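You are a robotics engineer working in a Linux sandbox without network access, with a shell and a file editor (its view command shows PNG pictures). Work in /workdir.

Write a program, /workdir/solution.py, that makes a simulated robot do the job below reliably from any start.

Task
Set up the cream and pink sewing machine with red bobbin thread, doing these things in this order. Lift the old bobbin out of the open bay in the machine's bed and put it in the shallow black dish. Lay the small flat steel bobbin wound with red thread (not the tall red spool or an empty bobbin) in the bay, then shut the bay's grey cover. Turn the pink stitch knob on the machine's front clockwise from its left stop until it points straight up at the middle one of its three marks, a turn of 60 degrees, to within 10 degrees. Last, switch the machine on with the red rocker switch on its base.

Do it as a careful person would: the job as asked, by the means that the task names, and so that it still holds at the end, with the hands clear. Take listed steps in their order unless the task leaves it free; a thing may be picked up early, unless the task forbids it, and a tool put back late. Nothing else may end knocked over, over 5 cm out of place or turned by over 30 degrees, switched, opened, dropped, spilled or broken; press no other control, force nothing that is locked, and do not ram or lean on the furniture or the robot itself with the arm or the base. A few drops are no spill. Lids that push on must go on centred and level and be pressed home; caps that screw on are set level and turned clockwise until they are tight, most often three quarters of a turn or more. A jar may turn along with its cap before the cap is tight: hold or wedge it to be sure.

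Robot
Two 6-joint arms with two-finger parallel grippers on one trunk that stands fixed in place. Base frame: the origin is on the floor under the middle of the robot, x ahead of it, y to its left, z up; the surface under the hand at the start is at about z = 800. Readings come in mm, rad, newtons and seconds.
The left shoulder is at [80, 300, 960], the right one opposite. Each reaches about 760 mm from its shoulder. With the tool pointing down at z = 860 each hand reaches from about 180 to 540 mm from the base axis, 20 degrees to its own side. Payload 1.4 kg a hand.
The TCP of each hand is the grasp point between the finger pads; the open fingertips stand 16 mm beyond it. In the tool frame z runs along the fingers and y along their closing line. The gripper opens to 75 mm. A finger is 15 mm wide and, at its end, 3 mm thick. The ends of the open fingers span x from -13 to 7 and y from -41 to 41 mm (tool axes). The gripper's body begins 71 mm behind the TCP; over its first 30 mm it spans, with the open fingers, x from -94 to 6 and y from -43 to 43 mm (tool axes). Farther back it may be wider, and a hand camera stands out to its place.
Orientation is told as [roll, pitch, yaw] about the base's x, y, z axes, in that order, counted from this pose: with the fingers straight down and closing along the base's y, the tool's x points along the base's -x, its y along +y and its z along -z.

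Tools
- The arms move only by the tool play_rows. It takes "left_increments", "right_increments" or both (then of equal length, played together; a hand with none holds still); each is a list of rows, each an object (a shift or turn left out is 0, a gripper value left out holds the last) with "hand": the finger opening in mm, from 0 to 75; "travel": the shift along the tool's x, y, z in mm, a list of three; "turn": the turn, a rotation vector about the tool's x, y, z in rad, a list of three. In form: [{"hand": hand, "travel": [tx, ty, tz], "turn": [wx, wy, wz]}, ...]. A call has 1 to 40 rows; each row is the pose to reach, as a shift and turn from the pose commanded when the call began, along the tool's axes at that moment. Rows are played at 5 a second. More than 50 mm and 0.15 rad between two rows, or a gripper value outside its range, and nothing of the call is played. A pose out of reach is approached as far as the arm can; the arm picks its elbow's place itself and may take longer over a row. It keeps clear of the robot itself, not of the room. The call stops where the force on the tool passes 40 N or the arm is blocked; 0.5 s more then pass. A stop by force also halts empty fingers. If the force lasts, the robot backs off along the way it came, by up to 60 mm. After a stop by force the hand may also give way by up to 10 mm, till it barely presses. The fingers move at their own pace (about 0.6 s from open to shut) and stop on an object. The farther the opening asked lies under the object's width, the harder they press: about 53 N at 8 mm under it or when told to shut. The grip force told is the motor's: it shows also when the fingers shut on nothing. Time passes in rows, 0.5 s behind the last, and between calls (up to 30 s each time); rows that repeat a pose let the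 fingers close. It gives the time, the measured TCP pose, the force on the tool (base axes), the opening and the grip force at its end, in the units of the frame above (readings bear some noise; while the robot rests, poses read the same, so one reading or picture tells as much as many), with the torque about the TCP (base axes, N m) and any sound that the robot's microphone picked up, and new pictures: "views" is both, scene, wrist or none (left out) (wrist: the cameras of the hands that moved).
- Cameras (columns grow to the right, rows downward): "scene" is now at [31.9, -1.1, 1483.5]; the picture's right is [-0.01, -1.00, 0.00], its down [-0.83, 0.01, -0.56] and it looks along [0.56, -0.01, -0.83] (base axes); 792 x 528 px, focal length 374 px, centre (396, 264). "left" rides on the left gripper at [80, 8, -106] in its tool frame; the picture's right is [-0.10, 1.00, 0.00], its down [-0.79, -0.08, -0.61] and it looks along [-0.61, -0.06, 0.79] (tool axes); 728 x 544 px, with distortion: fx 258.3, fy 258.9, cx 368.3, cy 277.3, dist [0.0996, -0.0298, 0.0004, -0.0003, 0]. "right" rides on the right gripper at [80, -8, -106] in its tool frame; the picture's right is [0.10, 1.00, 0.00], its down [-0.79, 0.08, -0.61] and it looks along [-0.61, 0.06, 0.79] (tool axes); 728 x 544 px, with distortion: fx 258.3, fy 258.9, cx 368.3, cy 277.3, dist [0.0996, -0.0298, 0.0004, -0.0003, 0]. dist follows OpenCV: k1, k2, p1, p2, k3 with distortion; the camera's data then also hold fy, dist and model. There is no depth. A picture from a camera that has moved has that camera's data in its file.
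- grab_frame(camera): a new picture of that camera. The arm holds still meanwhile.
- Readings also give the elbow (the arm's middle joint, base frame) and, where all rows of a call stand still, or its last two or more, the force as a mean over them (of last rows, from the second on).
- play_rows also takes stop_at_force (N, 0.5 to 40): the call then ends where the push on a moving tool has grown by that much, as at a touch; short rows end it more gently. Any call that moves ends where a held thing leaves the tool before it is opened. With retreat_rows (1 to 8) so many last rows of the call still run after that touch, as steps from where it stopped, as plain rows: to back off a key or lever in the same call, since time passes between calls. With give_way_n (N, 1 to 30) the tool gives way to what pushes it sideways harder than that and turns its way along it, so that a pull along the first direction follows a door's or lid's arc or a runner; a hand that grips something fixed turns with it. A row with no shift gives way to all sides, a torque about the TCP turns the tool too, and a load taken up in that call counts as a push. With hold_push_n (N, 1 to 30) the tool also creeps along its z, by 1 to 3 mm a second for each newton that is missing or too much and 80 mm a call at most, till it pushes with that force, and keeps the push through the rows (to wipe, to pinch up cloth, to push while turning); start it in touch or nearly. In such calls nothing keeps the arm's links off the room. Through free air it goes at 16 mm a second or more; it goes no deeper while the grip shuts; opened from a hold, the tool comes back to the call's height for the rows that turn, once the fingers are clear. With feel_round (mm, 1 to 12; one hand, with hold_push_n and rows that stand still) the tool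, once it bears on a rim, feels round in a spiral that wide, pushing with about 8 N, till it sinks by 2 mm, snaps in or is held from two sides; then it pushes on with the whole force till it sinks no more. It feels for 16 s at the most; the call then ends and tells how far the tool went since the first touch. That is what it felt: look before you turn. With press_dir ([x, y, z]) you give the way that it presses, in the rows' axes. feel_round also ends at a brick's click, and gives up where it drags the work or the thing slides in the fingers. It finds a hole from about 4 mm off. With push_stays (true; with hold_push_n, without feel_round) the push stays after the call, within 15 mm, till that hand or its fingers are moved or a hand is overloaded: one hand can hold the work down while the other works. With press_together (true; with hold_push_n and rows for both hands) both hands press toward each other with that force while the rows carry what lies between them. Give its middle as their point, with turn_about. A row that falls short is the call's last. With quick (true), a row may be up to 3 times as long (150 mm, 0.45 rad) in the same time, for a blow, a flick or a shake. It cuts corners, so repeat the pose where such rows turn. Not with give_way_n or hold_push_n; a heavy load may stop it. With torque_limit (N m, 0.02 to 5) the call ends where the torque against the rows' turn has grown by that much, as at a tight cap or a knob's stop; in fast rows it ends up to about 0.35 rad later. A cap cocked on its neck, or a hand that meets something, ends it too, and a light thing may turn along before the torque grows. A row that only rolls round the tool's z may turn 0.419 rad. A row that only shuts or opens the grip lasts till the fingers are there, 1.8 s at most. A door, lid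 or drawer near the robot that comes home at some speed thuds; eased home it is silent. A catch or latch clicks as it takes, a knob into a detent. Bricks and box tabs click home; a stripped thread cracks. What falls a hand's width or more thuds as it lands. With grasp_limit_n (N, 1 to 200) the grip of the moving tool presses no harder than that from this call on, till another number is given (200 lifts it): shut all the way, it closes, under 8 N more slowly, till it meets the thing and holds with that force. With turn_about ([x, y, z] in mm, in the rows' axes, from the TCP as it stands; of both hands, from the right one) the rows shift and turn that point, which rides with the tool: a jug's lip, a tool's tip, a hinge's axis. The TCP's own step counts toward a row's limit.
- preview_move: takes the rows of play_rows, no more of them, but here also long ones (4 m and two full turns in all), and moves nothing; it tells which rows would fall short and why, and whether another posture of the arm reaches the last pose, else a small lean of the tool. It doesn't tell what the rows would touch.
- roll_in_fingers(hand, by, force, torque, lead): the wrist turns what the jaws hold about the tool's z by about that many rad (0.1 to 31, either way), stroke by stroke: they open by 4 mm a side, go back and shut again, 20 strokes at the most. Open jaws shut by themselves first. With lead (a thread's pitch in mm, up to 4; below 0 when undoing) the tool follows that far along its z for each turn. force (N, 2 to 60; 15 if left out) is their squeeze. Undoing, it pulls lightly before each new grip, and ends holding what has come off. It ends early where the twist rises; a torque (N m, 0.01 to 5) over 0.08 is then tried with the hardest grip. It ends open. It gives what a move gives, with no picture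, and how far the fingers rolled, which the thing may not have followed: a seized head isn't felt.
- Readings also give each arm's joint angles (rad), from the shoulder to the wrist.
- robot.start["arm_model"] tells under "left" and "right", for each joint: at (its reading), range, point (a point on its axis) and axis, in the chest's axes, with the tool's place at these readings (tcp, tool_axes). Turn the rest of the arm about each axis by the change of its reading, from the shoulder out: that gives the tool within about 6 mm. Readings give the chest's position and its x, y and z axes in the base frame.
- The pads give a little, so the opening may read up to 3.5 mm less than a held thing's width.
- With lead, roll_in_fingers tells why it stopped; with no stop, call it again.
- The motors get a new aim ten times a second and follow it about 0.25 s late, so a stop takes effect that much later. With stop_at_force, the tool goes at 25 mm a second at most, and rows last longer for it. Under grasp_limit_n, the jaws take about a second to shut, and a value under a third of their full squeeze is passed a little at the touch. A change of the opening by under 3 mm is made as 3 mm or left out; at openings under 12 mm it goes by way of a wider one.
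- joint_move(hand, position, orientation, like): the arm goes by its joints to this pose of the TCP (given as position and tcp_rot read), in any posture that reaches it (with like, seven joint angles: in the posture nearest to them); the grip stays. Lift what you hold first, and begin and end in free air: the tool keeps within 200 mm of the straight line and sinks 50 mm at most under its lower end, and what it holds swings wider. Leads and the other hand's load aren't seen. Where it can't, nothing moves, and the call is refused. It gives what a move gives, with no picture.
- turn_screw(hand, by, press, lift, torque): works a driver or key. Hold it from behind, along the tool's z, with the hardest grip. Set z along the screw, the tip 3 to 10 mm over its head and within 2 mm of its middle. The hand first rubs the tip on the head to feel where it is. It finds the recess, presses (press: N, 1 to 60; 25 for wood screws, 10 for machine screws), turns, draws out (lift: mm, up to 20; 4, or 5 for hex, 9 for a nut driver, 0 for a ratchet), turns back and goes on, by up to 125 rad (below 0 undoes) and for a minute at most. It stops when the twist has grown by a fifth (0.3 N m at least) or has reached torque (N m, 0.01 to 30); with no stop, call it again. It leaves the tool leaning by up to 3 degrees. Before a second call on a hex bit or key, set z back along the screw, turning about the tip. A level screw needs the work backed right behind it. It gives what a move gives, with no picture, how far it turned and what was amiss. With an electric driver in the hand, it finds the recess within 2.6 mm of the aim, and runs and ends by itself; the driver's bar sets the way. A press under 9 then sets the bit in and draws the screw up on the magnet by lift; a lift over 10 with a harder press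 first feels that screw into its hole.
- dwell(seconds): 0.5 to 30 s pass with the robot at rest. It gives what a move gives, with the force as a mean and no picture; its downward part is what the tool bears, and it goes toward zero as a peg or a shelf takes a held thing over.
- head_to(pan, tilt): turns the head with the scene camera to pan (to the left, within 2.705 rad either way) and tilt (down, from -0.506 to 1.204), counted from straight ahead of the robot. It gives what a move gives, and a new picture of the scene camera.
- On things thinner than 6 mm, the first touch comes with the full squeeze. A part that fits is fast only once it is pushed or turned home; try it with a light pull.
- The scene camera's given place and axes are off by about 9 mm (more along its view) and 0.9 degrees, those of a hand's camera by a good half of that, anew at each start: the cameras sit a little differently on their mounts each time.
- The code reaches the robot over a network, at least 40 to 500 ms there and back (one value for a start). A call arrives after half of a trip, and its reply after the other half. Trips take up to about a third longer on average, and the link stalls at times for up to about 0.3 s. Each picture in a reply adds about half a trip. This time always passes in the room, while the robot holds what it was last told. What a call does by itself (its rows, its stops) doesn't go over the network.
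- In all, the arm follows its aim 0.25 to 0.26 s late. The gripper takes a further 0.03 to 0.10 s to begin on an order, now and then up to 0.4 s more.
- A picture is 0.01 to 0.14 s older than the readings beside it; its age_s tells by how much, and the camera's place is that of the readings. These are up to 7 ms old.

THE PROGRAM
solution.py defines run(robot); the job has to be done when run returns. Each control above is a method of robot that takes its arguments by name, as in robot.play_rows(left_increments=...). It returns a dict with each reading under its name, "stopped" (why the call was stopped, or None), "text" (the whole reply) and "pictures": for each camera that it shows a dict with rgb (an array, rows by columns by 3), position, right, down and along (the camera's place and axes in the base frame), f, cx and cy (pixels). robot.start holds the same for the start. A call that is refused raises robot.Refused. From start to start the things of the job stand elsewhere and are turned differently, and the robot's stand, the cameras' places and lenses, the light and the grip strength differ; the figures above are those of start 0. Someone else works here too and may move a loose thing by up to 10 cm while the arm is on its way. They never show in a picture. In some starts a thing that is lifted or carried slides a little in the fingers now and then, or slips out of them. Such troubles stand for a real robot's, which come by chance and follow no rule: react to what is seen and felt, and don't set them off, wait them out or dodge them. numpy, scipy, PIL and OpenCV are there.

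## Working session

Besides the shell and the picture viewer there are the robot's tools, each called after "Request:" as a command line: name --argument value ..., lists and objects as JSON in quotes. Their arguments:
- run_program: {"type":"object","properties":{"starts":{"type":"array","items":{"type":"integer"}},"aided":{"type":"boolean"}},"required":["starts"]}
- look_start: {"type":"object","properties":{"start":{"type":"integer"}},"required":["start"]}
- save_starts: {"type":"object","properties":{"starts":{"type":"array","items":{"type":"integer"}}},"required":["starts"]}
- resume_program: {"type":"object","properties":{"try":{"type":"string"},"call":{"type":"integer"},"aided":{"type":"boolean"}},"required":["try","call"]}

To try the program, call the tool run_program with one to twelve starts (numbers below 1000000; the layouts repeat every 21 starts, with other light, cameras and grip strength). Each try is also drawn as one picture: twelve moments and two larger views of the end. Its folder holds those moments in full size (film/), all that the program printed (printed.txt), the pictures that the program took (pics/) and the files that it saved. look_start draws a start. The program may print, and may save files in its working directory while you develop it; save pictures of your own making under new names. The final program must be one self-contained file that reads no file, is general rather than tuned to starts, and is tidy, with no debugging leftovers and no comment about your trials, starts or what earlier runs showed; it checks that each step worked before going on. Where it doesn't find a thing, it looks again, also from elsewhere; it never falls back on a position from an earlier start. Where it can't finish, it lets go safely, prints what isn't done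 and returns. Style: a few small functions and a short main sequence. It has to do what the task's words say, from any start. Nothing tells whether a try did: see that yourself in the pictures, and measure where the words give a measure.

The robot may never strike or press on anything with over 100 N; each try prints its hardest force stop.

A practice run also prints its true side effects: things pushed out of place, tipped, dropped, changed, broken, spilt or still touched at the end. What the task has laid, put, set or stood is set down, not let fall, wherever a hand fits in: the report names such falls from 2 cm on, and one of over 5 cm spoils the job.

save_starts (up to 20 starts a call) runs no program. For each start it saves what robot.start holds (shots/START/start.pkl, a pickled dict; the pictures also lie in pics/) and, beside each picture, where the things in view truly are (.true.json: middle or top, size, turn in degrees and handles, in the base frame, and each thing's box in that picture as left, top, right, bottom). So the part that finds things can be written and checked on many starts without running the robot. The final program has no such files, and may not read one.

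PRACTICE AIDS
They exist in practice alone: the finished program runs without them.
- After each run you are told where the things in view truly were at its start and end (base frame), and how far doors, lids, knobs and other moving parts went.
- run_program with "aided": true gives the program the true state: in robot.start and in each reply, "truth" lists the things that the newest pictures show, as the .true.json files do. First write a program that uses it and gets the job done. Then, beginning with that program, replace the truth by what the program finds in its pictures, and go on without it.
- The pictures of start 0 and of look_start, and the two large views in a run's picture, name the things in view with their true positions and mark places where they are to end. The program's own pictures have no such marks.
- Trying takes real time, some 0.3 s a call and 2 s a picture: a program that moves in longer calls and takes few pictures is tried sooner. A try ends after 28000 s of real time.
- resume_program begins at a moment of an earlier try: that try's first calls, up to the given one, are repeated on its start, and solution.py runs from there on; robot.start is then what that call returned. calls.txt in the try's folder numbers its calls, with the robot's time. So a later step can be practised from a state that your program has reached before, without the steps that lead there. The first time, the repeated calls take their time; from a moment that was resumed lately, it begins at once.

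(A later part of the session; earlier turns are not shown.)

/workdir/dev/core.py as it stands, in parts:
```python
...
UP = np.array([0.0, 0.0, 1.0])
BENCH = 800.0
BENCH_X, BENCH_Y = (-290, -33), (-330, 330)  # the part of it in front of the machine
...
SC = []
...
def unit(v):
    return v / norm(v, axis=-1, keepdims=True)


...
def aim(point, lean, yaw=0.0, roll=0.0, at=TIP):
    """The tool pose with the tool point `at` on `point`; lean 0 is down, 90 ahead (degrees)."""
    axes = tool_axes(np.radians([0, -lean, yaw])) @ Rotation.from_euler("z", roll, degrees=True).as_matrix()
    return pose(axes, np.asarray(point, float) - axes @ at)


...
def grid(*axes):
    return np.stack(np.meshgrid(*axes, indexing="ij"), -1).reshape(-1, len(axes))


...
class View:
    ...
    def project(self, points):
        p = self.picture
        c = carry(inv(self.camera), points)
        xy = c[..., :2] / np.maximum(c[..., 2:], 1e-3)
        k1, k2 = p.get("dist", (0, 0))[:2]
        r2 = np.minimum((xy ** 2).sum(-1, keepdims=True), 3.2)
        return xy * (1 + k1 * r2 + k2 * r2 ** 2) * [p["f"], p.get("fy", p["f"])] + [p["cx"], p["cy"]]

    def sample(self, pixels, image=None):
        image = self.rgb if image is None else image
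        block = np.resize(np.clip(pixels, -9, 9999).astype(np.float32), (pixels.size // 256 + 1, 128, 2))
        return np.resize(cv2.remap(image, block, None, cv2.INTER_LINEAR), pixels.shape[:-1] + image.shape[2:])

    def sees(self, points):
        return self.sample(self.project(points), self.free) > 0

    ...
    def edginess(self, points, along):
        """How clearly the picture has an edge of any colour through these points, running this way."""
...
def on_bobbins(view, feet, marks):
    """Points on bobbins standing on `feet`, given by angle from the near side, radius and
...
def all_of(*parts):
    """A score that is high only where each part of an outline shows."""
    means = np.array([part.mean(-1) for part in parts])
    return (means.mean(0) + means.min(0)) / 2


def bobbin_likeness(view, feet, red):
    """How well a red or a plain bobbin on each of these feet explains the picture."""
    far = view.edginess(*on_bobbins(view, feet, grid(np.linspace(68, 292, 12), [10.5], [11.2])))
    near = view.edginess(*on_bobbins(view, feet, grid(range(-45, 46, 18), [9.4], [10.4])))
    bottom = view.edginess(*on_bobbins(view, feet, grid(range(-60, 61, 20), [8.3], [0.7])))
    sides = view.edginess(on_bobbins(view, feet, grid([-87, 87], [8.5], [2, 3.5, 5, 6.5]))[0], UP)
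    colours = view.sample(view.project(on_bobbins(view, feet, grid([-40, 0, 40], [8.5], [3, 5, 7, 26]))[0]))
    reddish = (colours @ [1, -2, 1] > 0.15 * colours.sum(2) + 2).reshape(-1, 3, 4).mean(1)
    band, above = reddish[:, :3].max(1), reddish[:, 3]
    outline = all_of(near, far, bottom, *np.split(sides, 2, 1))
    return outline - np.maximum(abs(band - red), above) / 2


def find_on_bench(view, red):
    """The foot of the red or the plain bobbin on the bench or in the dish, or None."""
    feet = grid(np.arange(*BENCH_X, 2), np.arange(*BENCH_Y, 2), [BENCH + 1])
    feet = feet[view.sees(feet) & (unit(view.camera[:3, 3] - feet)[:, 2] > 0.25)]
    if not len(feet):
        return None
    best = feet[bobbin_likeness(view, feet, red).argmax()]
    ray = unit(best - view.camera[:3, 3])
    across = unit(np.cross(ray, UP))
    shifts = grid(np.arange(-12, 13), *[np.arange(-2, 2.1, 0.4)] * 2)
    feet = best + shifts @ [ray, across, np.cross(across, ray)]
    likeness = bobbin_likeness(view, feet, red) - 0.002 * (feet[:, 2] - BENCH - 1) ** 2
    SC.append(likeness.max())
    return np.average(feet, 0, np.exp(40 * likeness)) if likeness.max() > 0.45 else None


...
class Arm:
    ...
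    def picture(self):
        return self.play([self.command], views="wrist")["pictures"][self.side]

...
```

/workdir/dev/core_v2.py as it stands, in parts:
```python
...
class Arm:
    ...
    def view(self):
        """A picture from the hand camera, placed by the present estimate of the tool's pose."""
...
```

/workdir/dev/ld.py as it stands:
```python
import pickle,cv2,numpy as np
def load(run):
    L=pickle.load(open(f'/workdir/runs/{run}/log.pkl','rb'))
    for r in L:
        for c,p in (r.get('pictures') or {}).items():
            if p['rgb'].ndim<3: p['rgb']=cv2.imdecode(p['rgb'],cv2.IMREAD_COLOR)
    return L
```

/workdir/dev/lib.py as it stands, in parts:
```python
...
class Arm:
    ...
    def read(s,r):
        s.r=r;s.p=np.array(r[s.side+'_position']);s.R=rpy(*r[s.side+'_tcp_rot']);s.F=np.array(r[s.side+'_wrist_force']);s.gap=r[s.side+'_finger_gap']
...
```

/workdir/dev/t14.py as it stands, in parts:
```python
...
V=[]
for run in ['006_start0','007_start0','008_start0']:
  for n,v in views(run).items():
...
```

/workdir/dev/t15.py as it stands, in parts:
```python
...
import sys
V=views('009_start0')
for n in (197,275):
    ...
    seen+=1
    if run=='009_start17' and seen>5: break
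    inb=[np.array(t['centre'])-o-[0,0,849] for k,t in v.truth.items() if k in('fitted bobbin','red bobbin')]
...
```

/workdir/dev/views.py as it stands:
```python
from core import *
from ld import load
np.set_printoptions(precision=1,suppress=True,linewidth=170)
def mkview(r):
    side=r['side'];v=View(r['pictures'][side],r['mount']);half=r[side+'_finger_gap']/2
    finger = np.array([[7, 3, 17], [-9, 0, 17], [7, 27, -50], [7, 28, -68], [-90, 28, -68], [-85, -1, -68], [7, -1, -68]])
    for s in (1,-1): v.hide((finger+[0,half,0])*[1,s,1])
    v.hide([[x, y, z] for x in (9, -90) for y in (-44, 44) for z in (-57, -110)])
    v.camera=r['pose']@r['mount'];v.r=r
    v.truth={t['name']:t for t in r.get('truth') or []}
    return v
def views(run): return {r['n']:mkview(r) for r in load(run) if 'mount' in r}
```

```bash
cd /workdir/dev; for r in 010_start17 010_start8; do sed -n '/== fit_red/,$p' ../runs/$r/trace.txt | head -17 | cut -c1-110; done; cat > t16.py <<'E'
from views import *
import sys
ims=[]
for run in sys.argv[1:]:
  V=views(run);o=np.array(list(V.values())[0].truth['fitted bobbin']['centre'])*[1,1,0]
  k=0
  for n,v in V.items():
    t=v.truth.get('red bobbin')
    if not t or v.r['side']!='left': continue
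    f=np.array(t['centre'])-o-[0,0,5.75]
    if not v.sees(f[None])[0] or f[2]>805: continue
    k+=1
    if k>6: break
    feet=f+grid(np.arange(-6,6.1,.5),np.arange(-6,6.1,.5),[-2,-1,0,1,2])
    l=bobbin_likeness(v,feet,True);b=feet[l.argmax()]
    SC.clear();a=find_on_bench(v,True)
    print(run,n,v.camera[:3,3].astype(int),f,v.project(f).astype(int),'best %.2f'%l.max(),b-f,a,SC)
    c=v.project(f+[0,0,5]).astype(int);p=np.pad(v.picture['rgb'],((50,50),(50,50),(0,0)))
    ims.append(cv2.resize(p[c[1]+10:c[1]+90,c[0]+10:c[0]+90][::-1,::-1,::-1],None,fx=3,fy=3,interpolation=cv2.INTER_CUBIC))
while len(ims)%6: ims.append(ims[0]*0)
cv2.imwrite('/tmp/m.png',np.vstack([np.hstack(ims[i:i+6]) for i in range(0,len(ims),6)]))
E
python t16.py 010_start17 010_start8 010_start2
```

```text
== fit_red_bobbin
45 l 65.5 tip [-198.4 -172.7 883. ] lag [1 -2 7] F [0 1 -1] g 44.6
46 l 68.5 tip [-189.1 -0.2 908.1] lag [-1 1 2] F [1 -3 2] g 44.6
47 l LOOK 0.89 tip [-190.4 -1.3 912.6] moved [-1.3 -1.1 4.5] fit[340, -129, 810]t0 red[269, 30, 806]t0 cover=1
> find_on_bench None -0.15
48 l 71.7 tip [-231.2 41.3 945. ] lag [1 -1 5] F [-1 0 -2] g 44.6
49 l LOOK 0.90 tip [-231.1 42.4 946.5] moved [0.1 1. 1.5] fit[340, -129, 810]t0 red[269, 30, 806]t0 cover=100.
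> find_on_bench None -0.13
50 l 76.2 tip [-230.6 -140. 932. ] lag [1 0 -2] F [1 -2 1] g 44.6
51 l LOOK 0.95 tip [-230. -139.3 929.4] moved [0.6 0.8 -2.6] fit[340, -129, 810]t0 red[269, 30, 806]t0 cover=1
> find_on_bench None 0.12
52 l 82.1 tip [-231.7 170.2 930.8] lag [2 0 -1] F [2 -2 0] g 44.6
53 l LOOK 0.88 tip [-231.9 167.8 933.7] moved [-0.2 -2.4 2.9] fit[340, -129, 810]t0 red[269, 30, 806]t0 cover=
> find_on_bench None -0.32
54 l 86.7 tip [-120.9 1.9 901.1] lag [1 -2 -1] F [-2 3 0] g 44.6
55 l LOOK 0.92 tip [-119.9 3.5 899.1] moved [0.9 1.5 -2. ] fit[340, -129, 810]t0 red[269, 30, 806]t0 cover=100
> find_on_bench None -0.36
== fit_red_bobbin
45 l 58.5 tip [-199.9 -169.9 876.9] lag [2 0 7] F [0 0 -2] g 45.5
46 l 61.5 tip [-190.2 -2.1 907.9] lag [0 2 2] F [3 -2 1] g 45.5
47 l LOOK 0.91 tip [-186.9 3.1 912.2] moved [3.3 5.2 4.3] fit[390, 21, 810]t0 red[361, 221, 806]t0 cover=100.0
> find_on_bench None -0.06
48 l 64.4 tip [-230.7 40.5 948.6] lag [1 0 1] F [-1 0 -2] g 45.5
49 l LOOK 0.88 tip [-230.3 42.9 946.1] moved [0.4 2.4 -2.4] fit[390, 21, 810]t0 red[361, 221, 806]t0 cover=100
> find_on_bench None 0.17
50 l 68.8 tip [-230.9 -138.5 931. ] lag [1 -2 -1] F [-2 3 -1] g 45.5
51 l LOOK 0.98 tip [-235. -145.6 930.3] moved [-4.1 -7.1 -0.7] fit[390, 21, 810]t0 red[361, 221, 806]t0 cover=
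> find_on_bench None 0.32
52 l 74.3 tip [-233.5 169. 928. ] lag [3 1 2] F [-1 0 0] g 45.5
53 l LOOK 0.85 tip [-230.2 184. 928.2] moved [3.3 15. 0.2] fit[390, 21, 810]t0 red[361, 221, 806]t0 cover=100.
> find_on_bench None 0.39
54 l 78.9 tip [-123.2 2.2 902.1] lag [3 -2 -2] F [-4 2 0] g 45.5
55 l LOOK 0.94 tip [-123. -5.8 904.9] moved [0.2 -8. 2.8] fit[390, 21, 810]t0 red[361, 221, 806]t0 cover=100.0
> find_on_bench None -0.30
010_start17 49 [-333   50 1030] [-271.   -10.   800.2] [264  11] best -0.33 [ 4.   4.5 -1. ] None [np.float64(-0.1321164253036395)]
010_start17 60 [-332   48 1032] [-271.   -10.   800.2] [268   9] best -0.33 [ 1.5  2.5 -1. ] None [np.float64(-0.0665072223157846)]
010_start17 71 [-332   47 1031] [-271.   -10.   800.2] [267  10] best -0.32 [3. 1. 0.] None [np.float64(-0.011805123706301426)]
010_start17 82 [-334   43 1032] [-271.   -10.   800.2] [277  13] best -0.31 [1. 2. 2.] None [np.float64(-0.18586679979571438)]
010_start17 93 [-333   49 1033] [-271.   -10.   800.2] [267   8] best -0.31 [ 4.  1. -2.] None [np.float64(-0.05908536776234362)]
010_start17 104 [-333   47 1032] [-271.   -10.   800.2] [268  12] best -0.30 [0.5 2.5 2. ] None [np.float64(-0.1331953153104142)]
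010_start8 49 [-352   51 1037] [-229.    31.   800.2] [341 114] best 0.17 [-2.  1.  1.] None [np.float64(0.17267557734337116)]
010_start8 51 [-373 -134  992] [-229.    31.   800.2] [620  58] best 0.34 [-0.5 -0.5 -2. ] None [np.float64(0.32044984176121327)]
010_start8 53 [-369  189  989] [-229.    31.   800.2] [128 111] best 0.34 [-3.  4.  1.] None [np.float64(0.3944389240983809)]
010_start8 60 [-355   50 1036] [-229.    31.   800.2] [343 113] best 0.22 [ 0.  0. -2.] None [np.float64(0.2133538928163296)]
010_start8 62 [-374 -134  992] [-229.    31.   800.2] [618  59] best 0.38 [-2. -2.  0.] None [np.float64(0.37950304480798985)]
010_start8 64 [-369  189  988] [-229.    31.   800.2] [128 113] best 0.34 [-2.5  4.   0. ] None [np.float64(0.3375729754022812)]
010_start2 34 [-337 -155  922] [-125.   -76.   800.2] [471 187] best 0.67 [ 0.  0. -2.] [-127.   -76.5  799.2] [np.float64(0.6687366232877667)]
010_start2 36 [-333 -164  886] [-125.   -76.   800.2] [486 223] best 0.82 [ 0.  0. -2.] [-125.6  -76.1  798.6] [np.float64(0.8097209374983042)]
010_start2 44 [-336 -163  945] [-125.   -76.   800.2] [480 168] best 0.59 [-1.  0. -2.] [-129.6  -77.7  800.7] [np.float64(0.5765956608226303)]
010_start2 47 [-328    8  959] [-125.   -76.   800.2] [279 165] best 0.58 [-2.5  1.   0. ] [-126.5  -75.3  799.3] [np.float64(0.5496205641593167)]
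010_start2 50 [-266  -68  918] [-125.   -76.   800.2] [362 148] best 0.62 [-0.5  0.  -2. ] [-127.2  -76.   799.7] [np.float64(0.601274068017367)]
010_start2 52 [-264  -67  884] [-125.   -76.   800.2] [362 199] best 0.71 [-1.5  0.  -2. ] [-125.6  -76.   797.6] [np.float64(0.6518363287140868)]
```

View /tmp/m.png

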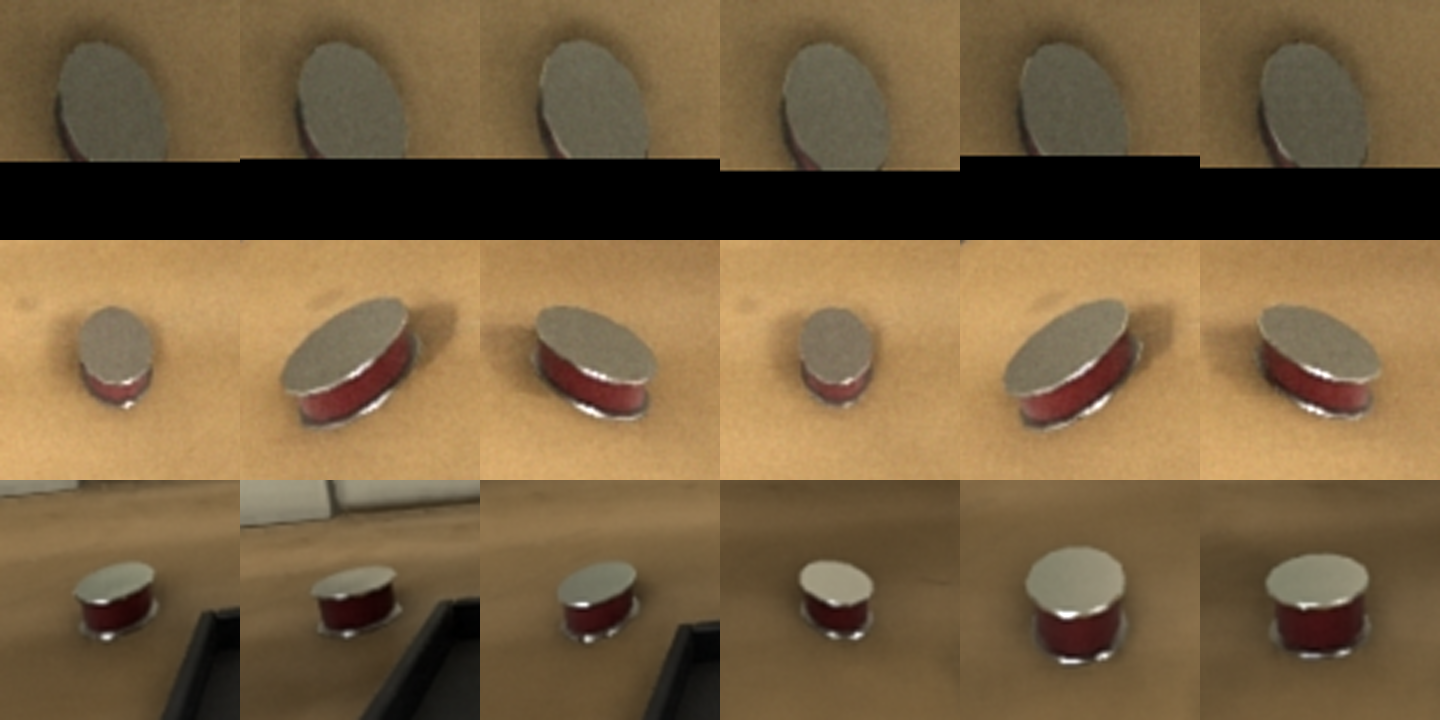

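```bash
cd /workdir/dev; nproc; cat > ds.py <<'E'
from views import *
def dataset(runs,every=1):
    out=[]
    for run in runs:
        V=views(run);o=np.array(list(V.values())[0].truth['fitted bobbin']['centre'])*[1,1,0];last=[]
        for n,v in V.items():
            c=v.camera[:3,3]
            if v.r['side']!='left' or not v.r['ok'] or c[0]>-200 and c[2]>0 and abs(c[1])<20 or any(norm(c-l)<8 for l in last): continue
            last.append(c)
            v.feet={}
            for red,k in ((True,'red bobbin'),(False,'fitted bobbin')):
                t=v.truth.get(k);f=None if not t else np.array(t['centre'])-o-[0,0,5.75]
                v.feet[red]=f if t and f[2]<806 else None
            v.name=f'{run}:{n}';out.append(v)
    return out
E
cat > t17.py <<'E'
from ds import *
import core,sys
from multiprocessing import Pool
def E(view,feet,*a): return view.edginess(*on_bobbins(view, feet, grid(*a)))
def colour(view,feet,red):
    colours = view.sample(view.project(on_bobbins(view, feet, grid([-40, 0, 40], [8.5], [3, 5, 7, 26]))[0]))
    reddish = (colours @ [1, -2, 1] > 0.15 * colours.sum(2) + 2).reshape(-1, 3, 4).mean(1)
    band, above = reddish[:, :3].max(1), reddish[:, 3]
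    return np.maximum(abs(band - red), above) / 2
def A(v,f,red): return core.bobbin_likeness(v,f,red)
def B(v,f,red):
    return all_of(*np.split(E(v,f,np.linspace(68,292,12),[10.5],[11.2]),3,1),E(v,f,range(-45,46,18),[10],[10.2]),E(v,f,range(-70,71,20),[8.5],[1]))-colour(v,f,red)
def C(v,f,red):
    return all_of(*np.split(E(v,f,np.arange(-34,315,22.5),[10.4],[10.6]),4,1))-colour(v,f,red)
def D(v,f,red):
    return all_of(*np.split(E(v,f,np.linspace(50,310,14),[10.5],[11]),2,1),np.c_[E(v,f,range(-45,46,18),[10],[10.2]),E(v,f,range(-70,71,20),[8.5],[1])])-colour(v,f,red)
def F(v,f,red):
    return all_of(*np.split(E(v,f,np.linspace(50,310,15),[10.5],[11]),3,1),np.c_[E(v,f,range(-45,46,18),[10],[10.2]),E(v,f,range(-70,71,20),[8.5],[1])])-colour(v,f,red)
def find(view,red,L):
    feet = grid(np.arange(*BENCH_X, 2), np.arange(*BENCH_Y, 2), [BENCH + 1])
    feet = feet[view.sees(feet) & (unit(view.camera[:3, 3] - feet)[:, 2] > 0.25)]
    if not len(feet): return None,0
    best = feet[L(view, feet, red).argmax()]
    ray = unit(best - view.camera[:3, 3]);across = unit(np.cross(ray, UP))
    shifts = grid(np.arange(-12, 13), *[np.arange(-2, 2.1, 0.4)] * 2)
    feet = best + shifts @ [ray, across, np.cross(across, ray)]
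    likeness = L(view, feet, red) - 0.002 * (feet[:, 2] - BENCH - 1) ** 2
    return np.average(feet, 0, np.exp(40 * likeness)),likeness.max()
DS=dataset(['006_start0','007_start0','008_start0','009_start0','009_start8','009_start17','010_start17','010_start8','010_start2'])
LS=[A,B,C,D,F]
def job(i):
    cv2.setNumThreads(1);v=DS[i];return [[find(v,red,L) for L in LS] for red in (True,False)]
R=Pool().map(job,range(len(DS)))
for j,red in enumerate((True,False)):
  false=[[] for _ in LS]
  for v,r in zip(DS,R):
    t=v.feet[red];vis=t is not None and v.sees(t+grid([-9,9],[-9,9],[0,11])).all()
    for k,(p,s) in enumerate(r[j]):
        if p is not None and (t is None or norm(p-t)>25): false[k].append((round(s,2),v.name))
    if vis: print('red' if red else 'old',v.name,'e%d d%d'%(np.degrees(np.arcsin(unit(v.camera[:3,3]-t)[2])),norm(v.camera[:3,3]-t)),' | '.join('%.2f %s'%(s,'%4.1f %4.1f'%tuple((p-t)[:2]) if norm(p-t)<25 else '   MISS  ') for p,s in r[j]))
  for f in false: print('false',sorted(f)[:-4:-1])
E
time python t17.py
```

```text
2
red 006_start0:7 e42 d263 0.52 -2.7 -0.1 | 0.79 -0.3  0.1 | 0.80  0.8  0.2 | 0.80  0.7  0.2 | 0.79  0.8  0.2
red 006_start0:45 e26 d292 0.67 -4.3  0.1 | 0.83 -0.3 -0.1 | 0.81  0.5  0.3 | 0.84 -0.0  0.1 | 0.81  0.3  0.2
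red 006_start0:47 e13 d432 -0.31    MISS   | -0.07    MISS   | -0.02    MISS   | 0.06    MISS   | 0.01    MISS  
red 006_start0:52 e8 d343 -0.13    MISS   | -0.13    MISS   | 0.06    MISS   | -0.07    MISS   | -0.12    MISS  
red 006_start0:55 e15 d428 0.63 -11.9 -4.3 | 0.43 -9.8 -3.1 | 0.45 -6.6 -3.2 | 0.54 -6.8 -2.4 | 0.41 -6.2 -2.2
red 007_start0:7 e41 d263 0.61 -3.1 -0.2 | 0.76 -0.1  0.1 | 0.82 -0.8 -0.1 | 0.81 -0.4  0.0 | 0.79 -0.2  0.0
red 007_start0:50 e17 d358 0.70 -3.5 -2.4 | 0.54 -7.1 -5.7 | 0.60  0.3  1.3 | 0.61 -1.9 -0.7 | 0.51 -2.6 -1.2
red 007_start0:57 e8 d340 0.01    MISS   | -0.03    MISS   | 0.14    MISS   | 0.19    MISS   | 0.13    MISS  
red 007_start0:60 e14 d346 0.68 -5.1 -3.7 | 0.50 -7.3 -4.8 | 0.41    MISS   | 0.61 -4.7 -3.5 | 0.49 -4.5 -3.2
red 007_start0:63 e41 d188 0.50 -2.6  0.8 | 0.58 -0.4  0.7 | 0.56  2.1  0.9 | 0.63 -0.2  0.8 | 0.62 -0.1  0.8
red 007_start0:65 e26 d191 0.62  2.1  1.3 | 0.82  1.0  0.6 | 0.90  0.7  0.8 | 0.86  0.3  0.4 | 0.86  0.7  0.6
red 007_start0:76 e31 d209 0.52 -0.6  0.2 | 0.85 -0.9 -0.1 | 0.91 -0.7 -0.2 | 0.88 -1.2 -0.3 | 0.88 -0.8 -0.3
red 007_start0:139 e33 d231 0.59 -0.2  0.1 | 0.79 -1.0 -0.9 | 0.87  0.3 -0.0 | 0.81 -0.5 -0.5 | 0.82  0.0 -0.3
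red 008_start0:11 e42 d263 0.60 -3.4 -0.3 | 0.73 -0.1  0.0 | 0.70 -0.8 -0.1 | 0.75  0.2  0.1 | 0.72  0.4  0.1
red 008_start0:58 e32 d306 0.58 -2.5 -0.5 | 0.82 -0.7 -0.3 | 0.86 -0.0 -0.3 | 0.84 -0.2 -0.4 | 0.84  0.3 -0.3
red 008_start0:62 e39 d186 0.48 -4.7  1.1 | 0.54 -1.7  0.6 | 0.59 -1.2  0.6 | 0.60 -0.9  0.6 | 0.56 -0.7  0.5
red 008_start0:64 e32 d165 0.75 -3.0  0.9 | 0.77 -2.7  0.7 | 0.76 -1.4  0.8 | 0.80 -1.6  0.7 | 0.80 -1.2  0.7
red 009_start0:11 e43 d262 0.60 -5.5 -0.7 | 0.62 -0.6  0.0 | 0.60  0.1 -0.1 | 0.65  0.1 -0.1 | 0.65  0.3 -0.1
red 009_start0:56 e31 d306 0.60 -3.1 -0.8 | 0.85 -0.2 -0.2 | 0.83 -0.0 -0.1 | 0.85 -0.2 -0.2 | 0.83  0.1 -0.1
red 009_start0:60 e40 d187 0.57 -3.1  0.9 | 0.61  0.0  0.8 | 0.59 -0.0  0.7 | 0.60  0.5  0.6 | 0.59  1.4  0.5
red 009_start0:62 e31 d163 0.75 -3.4  0.9 | 0.82 -2.4  0.8 | 0.83 -2.0  0.9 | 0.81 -1.5  0.9 | 0.82 -0.7  0.9
red 010_start8:49 e62 d267 0.17 -1.7  1.0 | 0.26 -0.5  0.5 | 0.32  0.4  0.6 | 0.35  0.1  1.0 | 0.27 -0.0  0.8
red 010_start8:51 e41 d292 0.32 -2.3 -2.5 | 0.63 -0.1  1.2 | 0.72  0.8  2.3 | 0.73 -0.6  0.6 | 0.65 -0.0  1.3
red 010_start8:53 e41 d283 0.39 -5.6  6.5 | 0.61  0.1  0.7 | 0.59  0.3  0.3 | 0.67  0.5  0.1 | 0.63  0.8 -0.1
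red 010_start2:34 e28 d257 0.67 -2.0 -0.5 | 0.81  0.5 -0.2 | 0.75 -0.6 -0.8 | 0.82 -0.2 -0.4 | 0.80 -0.1 -0.3
red 010_start2:36 e20 d241 0.81 -0.6 -0.1 | 0.78  1.6  0.6 | 0.79  1.5  0.4 | 0.82  1.5  0.5 | 0.80  1.7  0.6
red 010_start2:44 e32 d270 0.58 -4.6 -1.7 | 0.78  0.2 -0.5 | 0.77 -0.1 -0.8 | 0.80 -0.0 -0.6 | 0.78  0.2 -0.5
red 010_start2:47 e35 d272 0.55 -1.5  0.7 | 0.92 -0.3  0.0 | 0.93 -1.4  0.5 | 0.92 -0.6  0.2 | 0.92 -0.6  0.2
red 010_start2:50 e39 d184 0.60 -2.2 -0.0 | 0.84 -1.8 -0.1 | 0.90 -0.9 -0.1 | 0.87 -1.7 -0.1 | 0.87 -1.4 -0.1
red 010_start2:52 e30 d163 0.65 -0.6  0.0 | 0.78 -0.4 -0.0 | 0.93 -1.2  0.1 | 0.84 -1.0  0.0 | 0.85 -0.9  0.0
false [(np.float64(0.15), '010_start17:44'), (np.float64(0.14), '010_start8:44'), (np.float64(0.12), '010_start17:51')]
false [(np.float64(0.32), '010_start17:47'), (np.float64(0.23), '010_start17:44'), (np.float64(0.22), '010_start8:44')]
false [(np.float64(0.41), '007_start0:60'), (np.float64(0.39), '010_start17:47'), (np.float64(0.35), '010_start8:47')]
false [(np.float64(0.33), '010_start17:47'), (np.float64(0.23), '010_start8:44'), (np.float64(0.23), '010_start17:44')]
false [(np.float64(0.33), '010_start17:47'), (np.float64(0.24), '010_start8:44'), (np.float64(0.24), '010_start17:44')]
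old 007_start0:60 e28 d167 0.55 -3.7 -1.2 | 0.71  3.1 -1.0 | 0.91 -0.4 -0.9 | 0.80  2.9 -1.0 | 0.81  2.8 -0.9
old 008_start0:56 e42 d190 0.50  0.1 -0.2 | 0.55  1.9 -0.8 | 0.62  3.7 -1.2 | 0.56  1.3 -0.8 | 0.58  1.4 -0.9
old 008_start0:58 e35 d277 0.54  1.5 -2.9 | 0.74  2.6 -4.7 | 0.56  2.9 -4.1 | 0.72  3.7 -6.0 | 0.71  4.0 -6.1
old 009_start0:54 e42 d188 0.54 -0.4 -0.2 | 0.65  3.2 -1.8 | 0.67  4.0 -2.3 | 0.64  3.0 -1.8 | 0.65  2.8 -1.7
old 009_start0:56 e34 d274 0.58  2.1 -4.2 | 0.69  2.1 -3.8 | 0.60  3.1 -4.4 | 0.68  3.0 -4.8 | 0.70  3.2 -4.9
old 010_start17:44 e47 d177 0.65 -1.3 -0.8 | 0.73  2.7 -1.3 | 0.82  4.6 -0.9 | 0.73  2.3 -1.2 | 0.74  2.3 -1.3
old 010_start17:47 e37 d263 0.35 -0.2 -0.1 | 0.82  2.8 -4.9 | 0.89  2.6 -3.8 | 0.83  2.7 -4.7 | 0.83  2.7 -4.6
old 010_start17:49 e41 d342 0.37 -1.9  0.8 | 0.62  1.0 -1.0 | 0.78  1.2 -0.5 | 0.63  1.3 -1.1 | 0.64  1.2 -1.0
old 010_start17:51 e50 d240 0.62  0.3 -0.9 | 0.64  1.4 -0.7 | 0.85  3.5 -1.2 | 0.66  1.6 -0.9 | 0.67  1.6 -1.0
old 010_start8:44 e41 d190 0.64 -2.8 -0.1 | 0.72  1.7 -0.6 | 0.83  2.9 -0.1 | 0.73  1.8 -0.5 | 0.74  1.8 -0.5
old 010_start8:47 e35 d272 0.44 -1.0  1.2 | 0.63  1.9 -2.7 | 0.85  3.5 -4.7 | 0.72  2.8 -3.7 | 0.72  2.6 -3.6
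old 010_start8:49 e40 d355 0.43    MISS   | 0.56  1.6 -3.4 | 0.81  3.1 -3.3 | 0.61  2.3 -3.2 | 0.63  2.3 -3.3
old 010_start8:51 e46 d258 0.53 -0.1 -0.5 | 0.57  0.7 -1.0 | 0.86  4.2 -0.6 | 0.58  0.8 -1.4 | 0.60  0.9 -1.4
old 010_start2:44 e46 d195 0.57 -3.0 -0.1 | 0.70  1.7 -0.9 | 0.84  1.6  0.1 | 0.73  2.4 -0.8 | 0.75  2.3 -0.8
old 010_start2:47 e35 d269 0.42 -2.6  4.0 | 0.80  4.0 -5.4 | 0.79  2.4 -2.3 | 0.80  3.9 -5.4 | 0.81  3.9 -5.3
false [(np.float64(0.43), '010_start8:49'), (np.float64(0.43), '007_start0:57'), (np.float64(0.3), '009_start17:14')]
false [(np.float64(0.47), '007_start0:72'), (np.float64(0.43), '006_start0:55'), (np.float64(0.43), '006_start0:47')]
false [(np.float64(0.65), '007_start0:65'), (np.float64(0.61), '009_start0:46'), (np.float64(0.6), '007_start0:72')]
false [(np.float64(0.56), '006_start0:55'), (np.float64(0.56), '006_start0:47'), (np.float64(0.55), '007_start0:50')]
false [(np.float64(0.51), '009_start0:46'), (np.float64(0.51), '006_start0:47'), (np.float64(0.5), '007_start0:72')]
real	1m8.678s
user	2m4.195s
sys	0m2.091s
```

```bash
cd /workdir/dev; python - <<'E'
s=open('core.py').read()
i=s.index('def bobbin_likeness'); j=s.index('def find_on_bench')
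s=s[:i]+'''def bobbin_likeness(view, feet, red):
    """How well a red or a plain bobbin on each of these feet explains the picture."""
    far, near, bottom = (view.edginess(*on_bobbins(view, feet, grid(angles, [radius], [height])))
                         for angles, radius, height in [(np.linspace(68, 292, 12), 10.5, 11.2),
                                                        (range(-45, 46, 18), 10, 10.2), (range(-70, 71, 20), 8.5, 1)])
    colours = view.sample(view.project(on_bobbins(view, feet, grid([-30, 0, 30], [8.5], [2, 3.5, 5, 7, 26]))[0]))
    reddish = (colours @ [1, -2, 1] > 0.13 * colours.sum(2) + 2).reshape(len(feet), 3, -1).mean(1)
    band, above = reddish[:, :-1].max(1), reddish[:, -1]
    return all_of(*np.split(far, 3, 1), near, bottom) - np.maximum(abs(band - red), above) ** 2


'''+s[j:]
s=s.replace("[:, 2] > 0.25)]","[:, 2] > 0.33)]")
open('core.py','w').write(s)
E
sed -i 's/^LS=.*/LS=[A]/; s/> 0.25)\]/> 0.33)]/' t17.py; python t17.py | awk '{ if ($1=="false" || $5<0.62) print }'
cat > t18.py <<'E'
from views import *
import json,glob
v=list(views('010_start17').values())[0];mount=v.r['mount']
reds=[]
for s in range(21):
    T={}
    for f in glob.glob(f'../shots/{s}/pics/*.true.json'):
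        d=json.load(open(f));d=d if isinstance(d,list) else d.get('things',d)
        for t in d: T[t['name']]=t
    if 'red bobbin' in T: reds.append((s,*(np.array(T['red bobbin']['centre'])-T['fitted bobbin']['centre'])[:2].astype(int).tolist()))
print(reds)
P=[([-190, 0, 910], 40,0), ([-240, 70, 890], 25,-45), ([-240,-100,890], 25,-45),([-240, 240, 890], 25,-45), ([-150,200,900],40,0), ([-150,-170,900],40,-20),([-120, 0, 900], 40,0)]
xs,ys=np.arange(-30,-291,-20),np.arange(330,-331,-15);G=grid(xs,ys,[805]);lab=np.full(len(G),'.')
for k,(tip,lean,yaw) in list(enumerate(P))[::-1]:
    v.camera=aim(tip,lean,yaw)@mount;d=v.camera[:3,3]-G;e=np.degrees(np.arcsin(unit(d)[:,2]))
    ok=np.all([v.sees(G+o) for o in grid([-12,12],[-12,12],[0])],0)&(e>22)&(e<56)&(norm(d,axis=1)<350)
    lab[ok]=str(k)
for x,row in zip(xs,lab.reshape(len(xs),-1)): print('%5d'%x,''.join(row))
E
python t18.py
```

```text
red 006_start0:47 e13 d432 -0.16    MISS  
red 006_start0:52 e8 d343 -0.25    MISS  
red 006_start0:55 e15 d428 -0.29    MISS  
red 007_start0:50 e17 d358 -0.01    MISS  
red 007_start0:57 e8 d340 -0.29    MISS  
red 007_start0:60 e14 d346 0.02    MISS  
red 007_start0:63 e41 d188 0.58 -0.4  0.7
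red 008_start0:62 e39 d186 0.54 -1.7  0.6
red 009_start0:60 e40 d187 0.61  0.0  0.8
red 010_start8:49 e62 d267 0.57  0.1  0.6
red 010_start8:53 e41 d283 0.61  0.1  0.7
false [(np.float64(0.04), '009_start8:39'), (np.float64(0.03), '010_start8:47'), (np.float64(0.02), '007_start0:60')]
old 008_start0:56 e42 d190 0.55  1.9 -0.8
old 010_start8:49 e40 d355 0.56  1.6 -3.4
old 010_start8:51 e46 d258 0.57  0.7 -1.0
false [(np.float64(0.43), '006_start0:45'), (np.float64(0.41), '010_start8:53'), (np.float64(0.41), '008_start0:46')]
[(0, -73, 43), (1, -139, -39), (2, -125, -76), (3, -65, 48), (4, -258, 49), (5, -128, 2), (6, -178, -50), (7, -135, 61), (8, -229, 31), (9, -124, -30), (10, -95, 40), (11, -204, -1), (12, -85, -6), (13, -81, -77), (14, -225, 66), (15, -56, 28), (16, -150, 31), (17, -271, -10), (18, -135, 59), (19, -265, -31), (20, -153, -39)]
  -30 333333333111100000000000000000022555555555555
  -50 333333333100000000000000000000000555555555555
  -70 333333333000000000000000000000000005555555555
  -90 333333300000000000000000000000000000055555555
 -110 333333000000000000000000000000000000002255555
 -130 333333300000000000000000000000000000000255555
 -150 333333330000000000000000000000000000005555555
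 -170 333333333300000000000000000000000000255555555
 -190 .33333333333111111000000000000000022.55555555
 -210 .....33333333...11111111...222000222....55555
 -230 ......33333333333311111111111111222222222222.
 -250 .......3333333333331111111111111122222222222.
 -270 ........333333333331111111111111122222222222.
 -290 ........333333333333111111111111122222222222.
```

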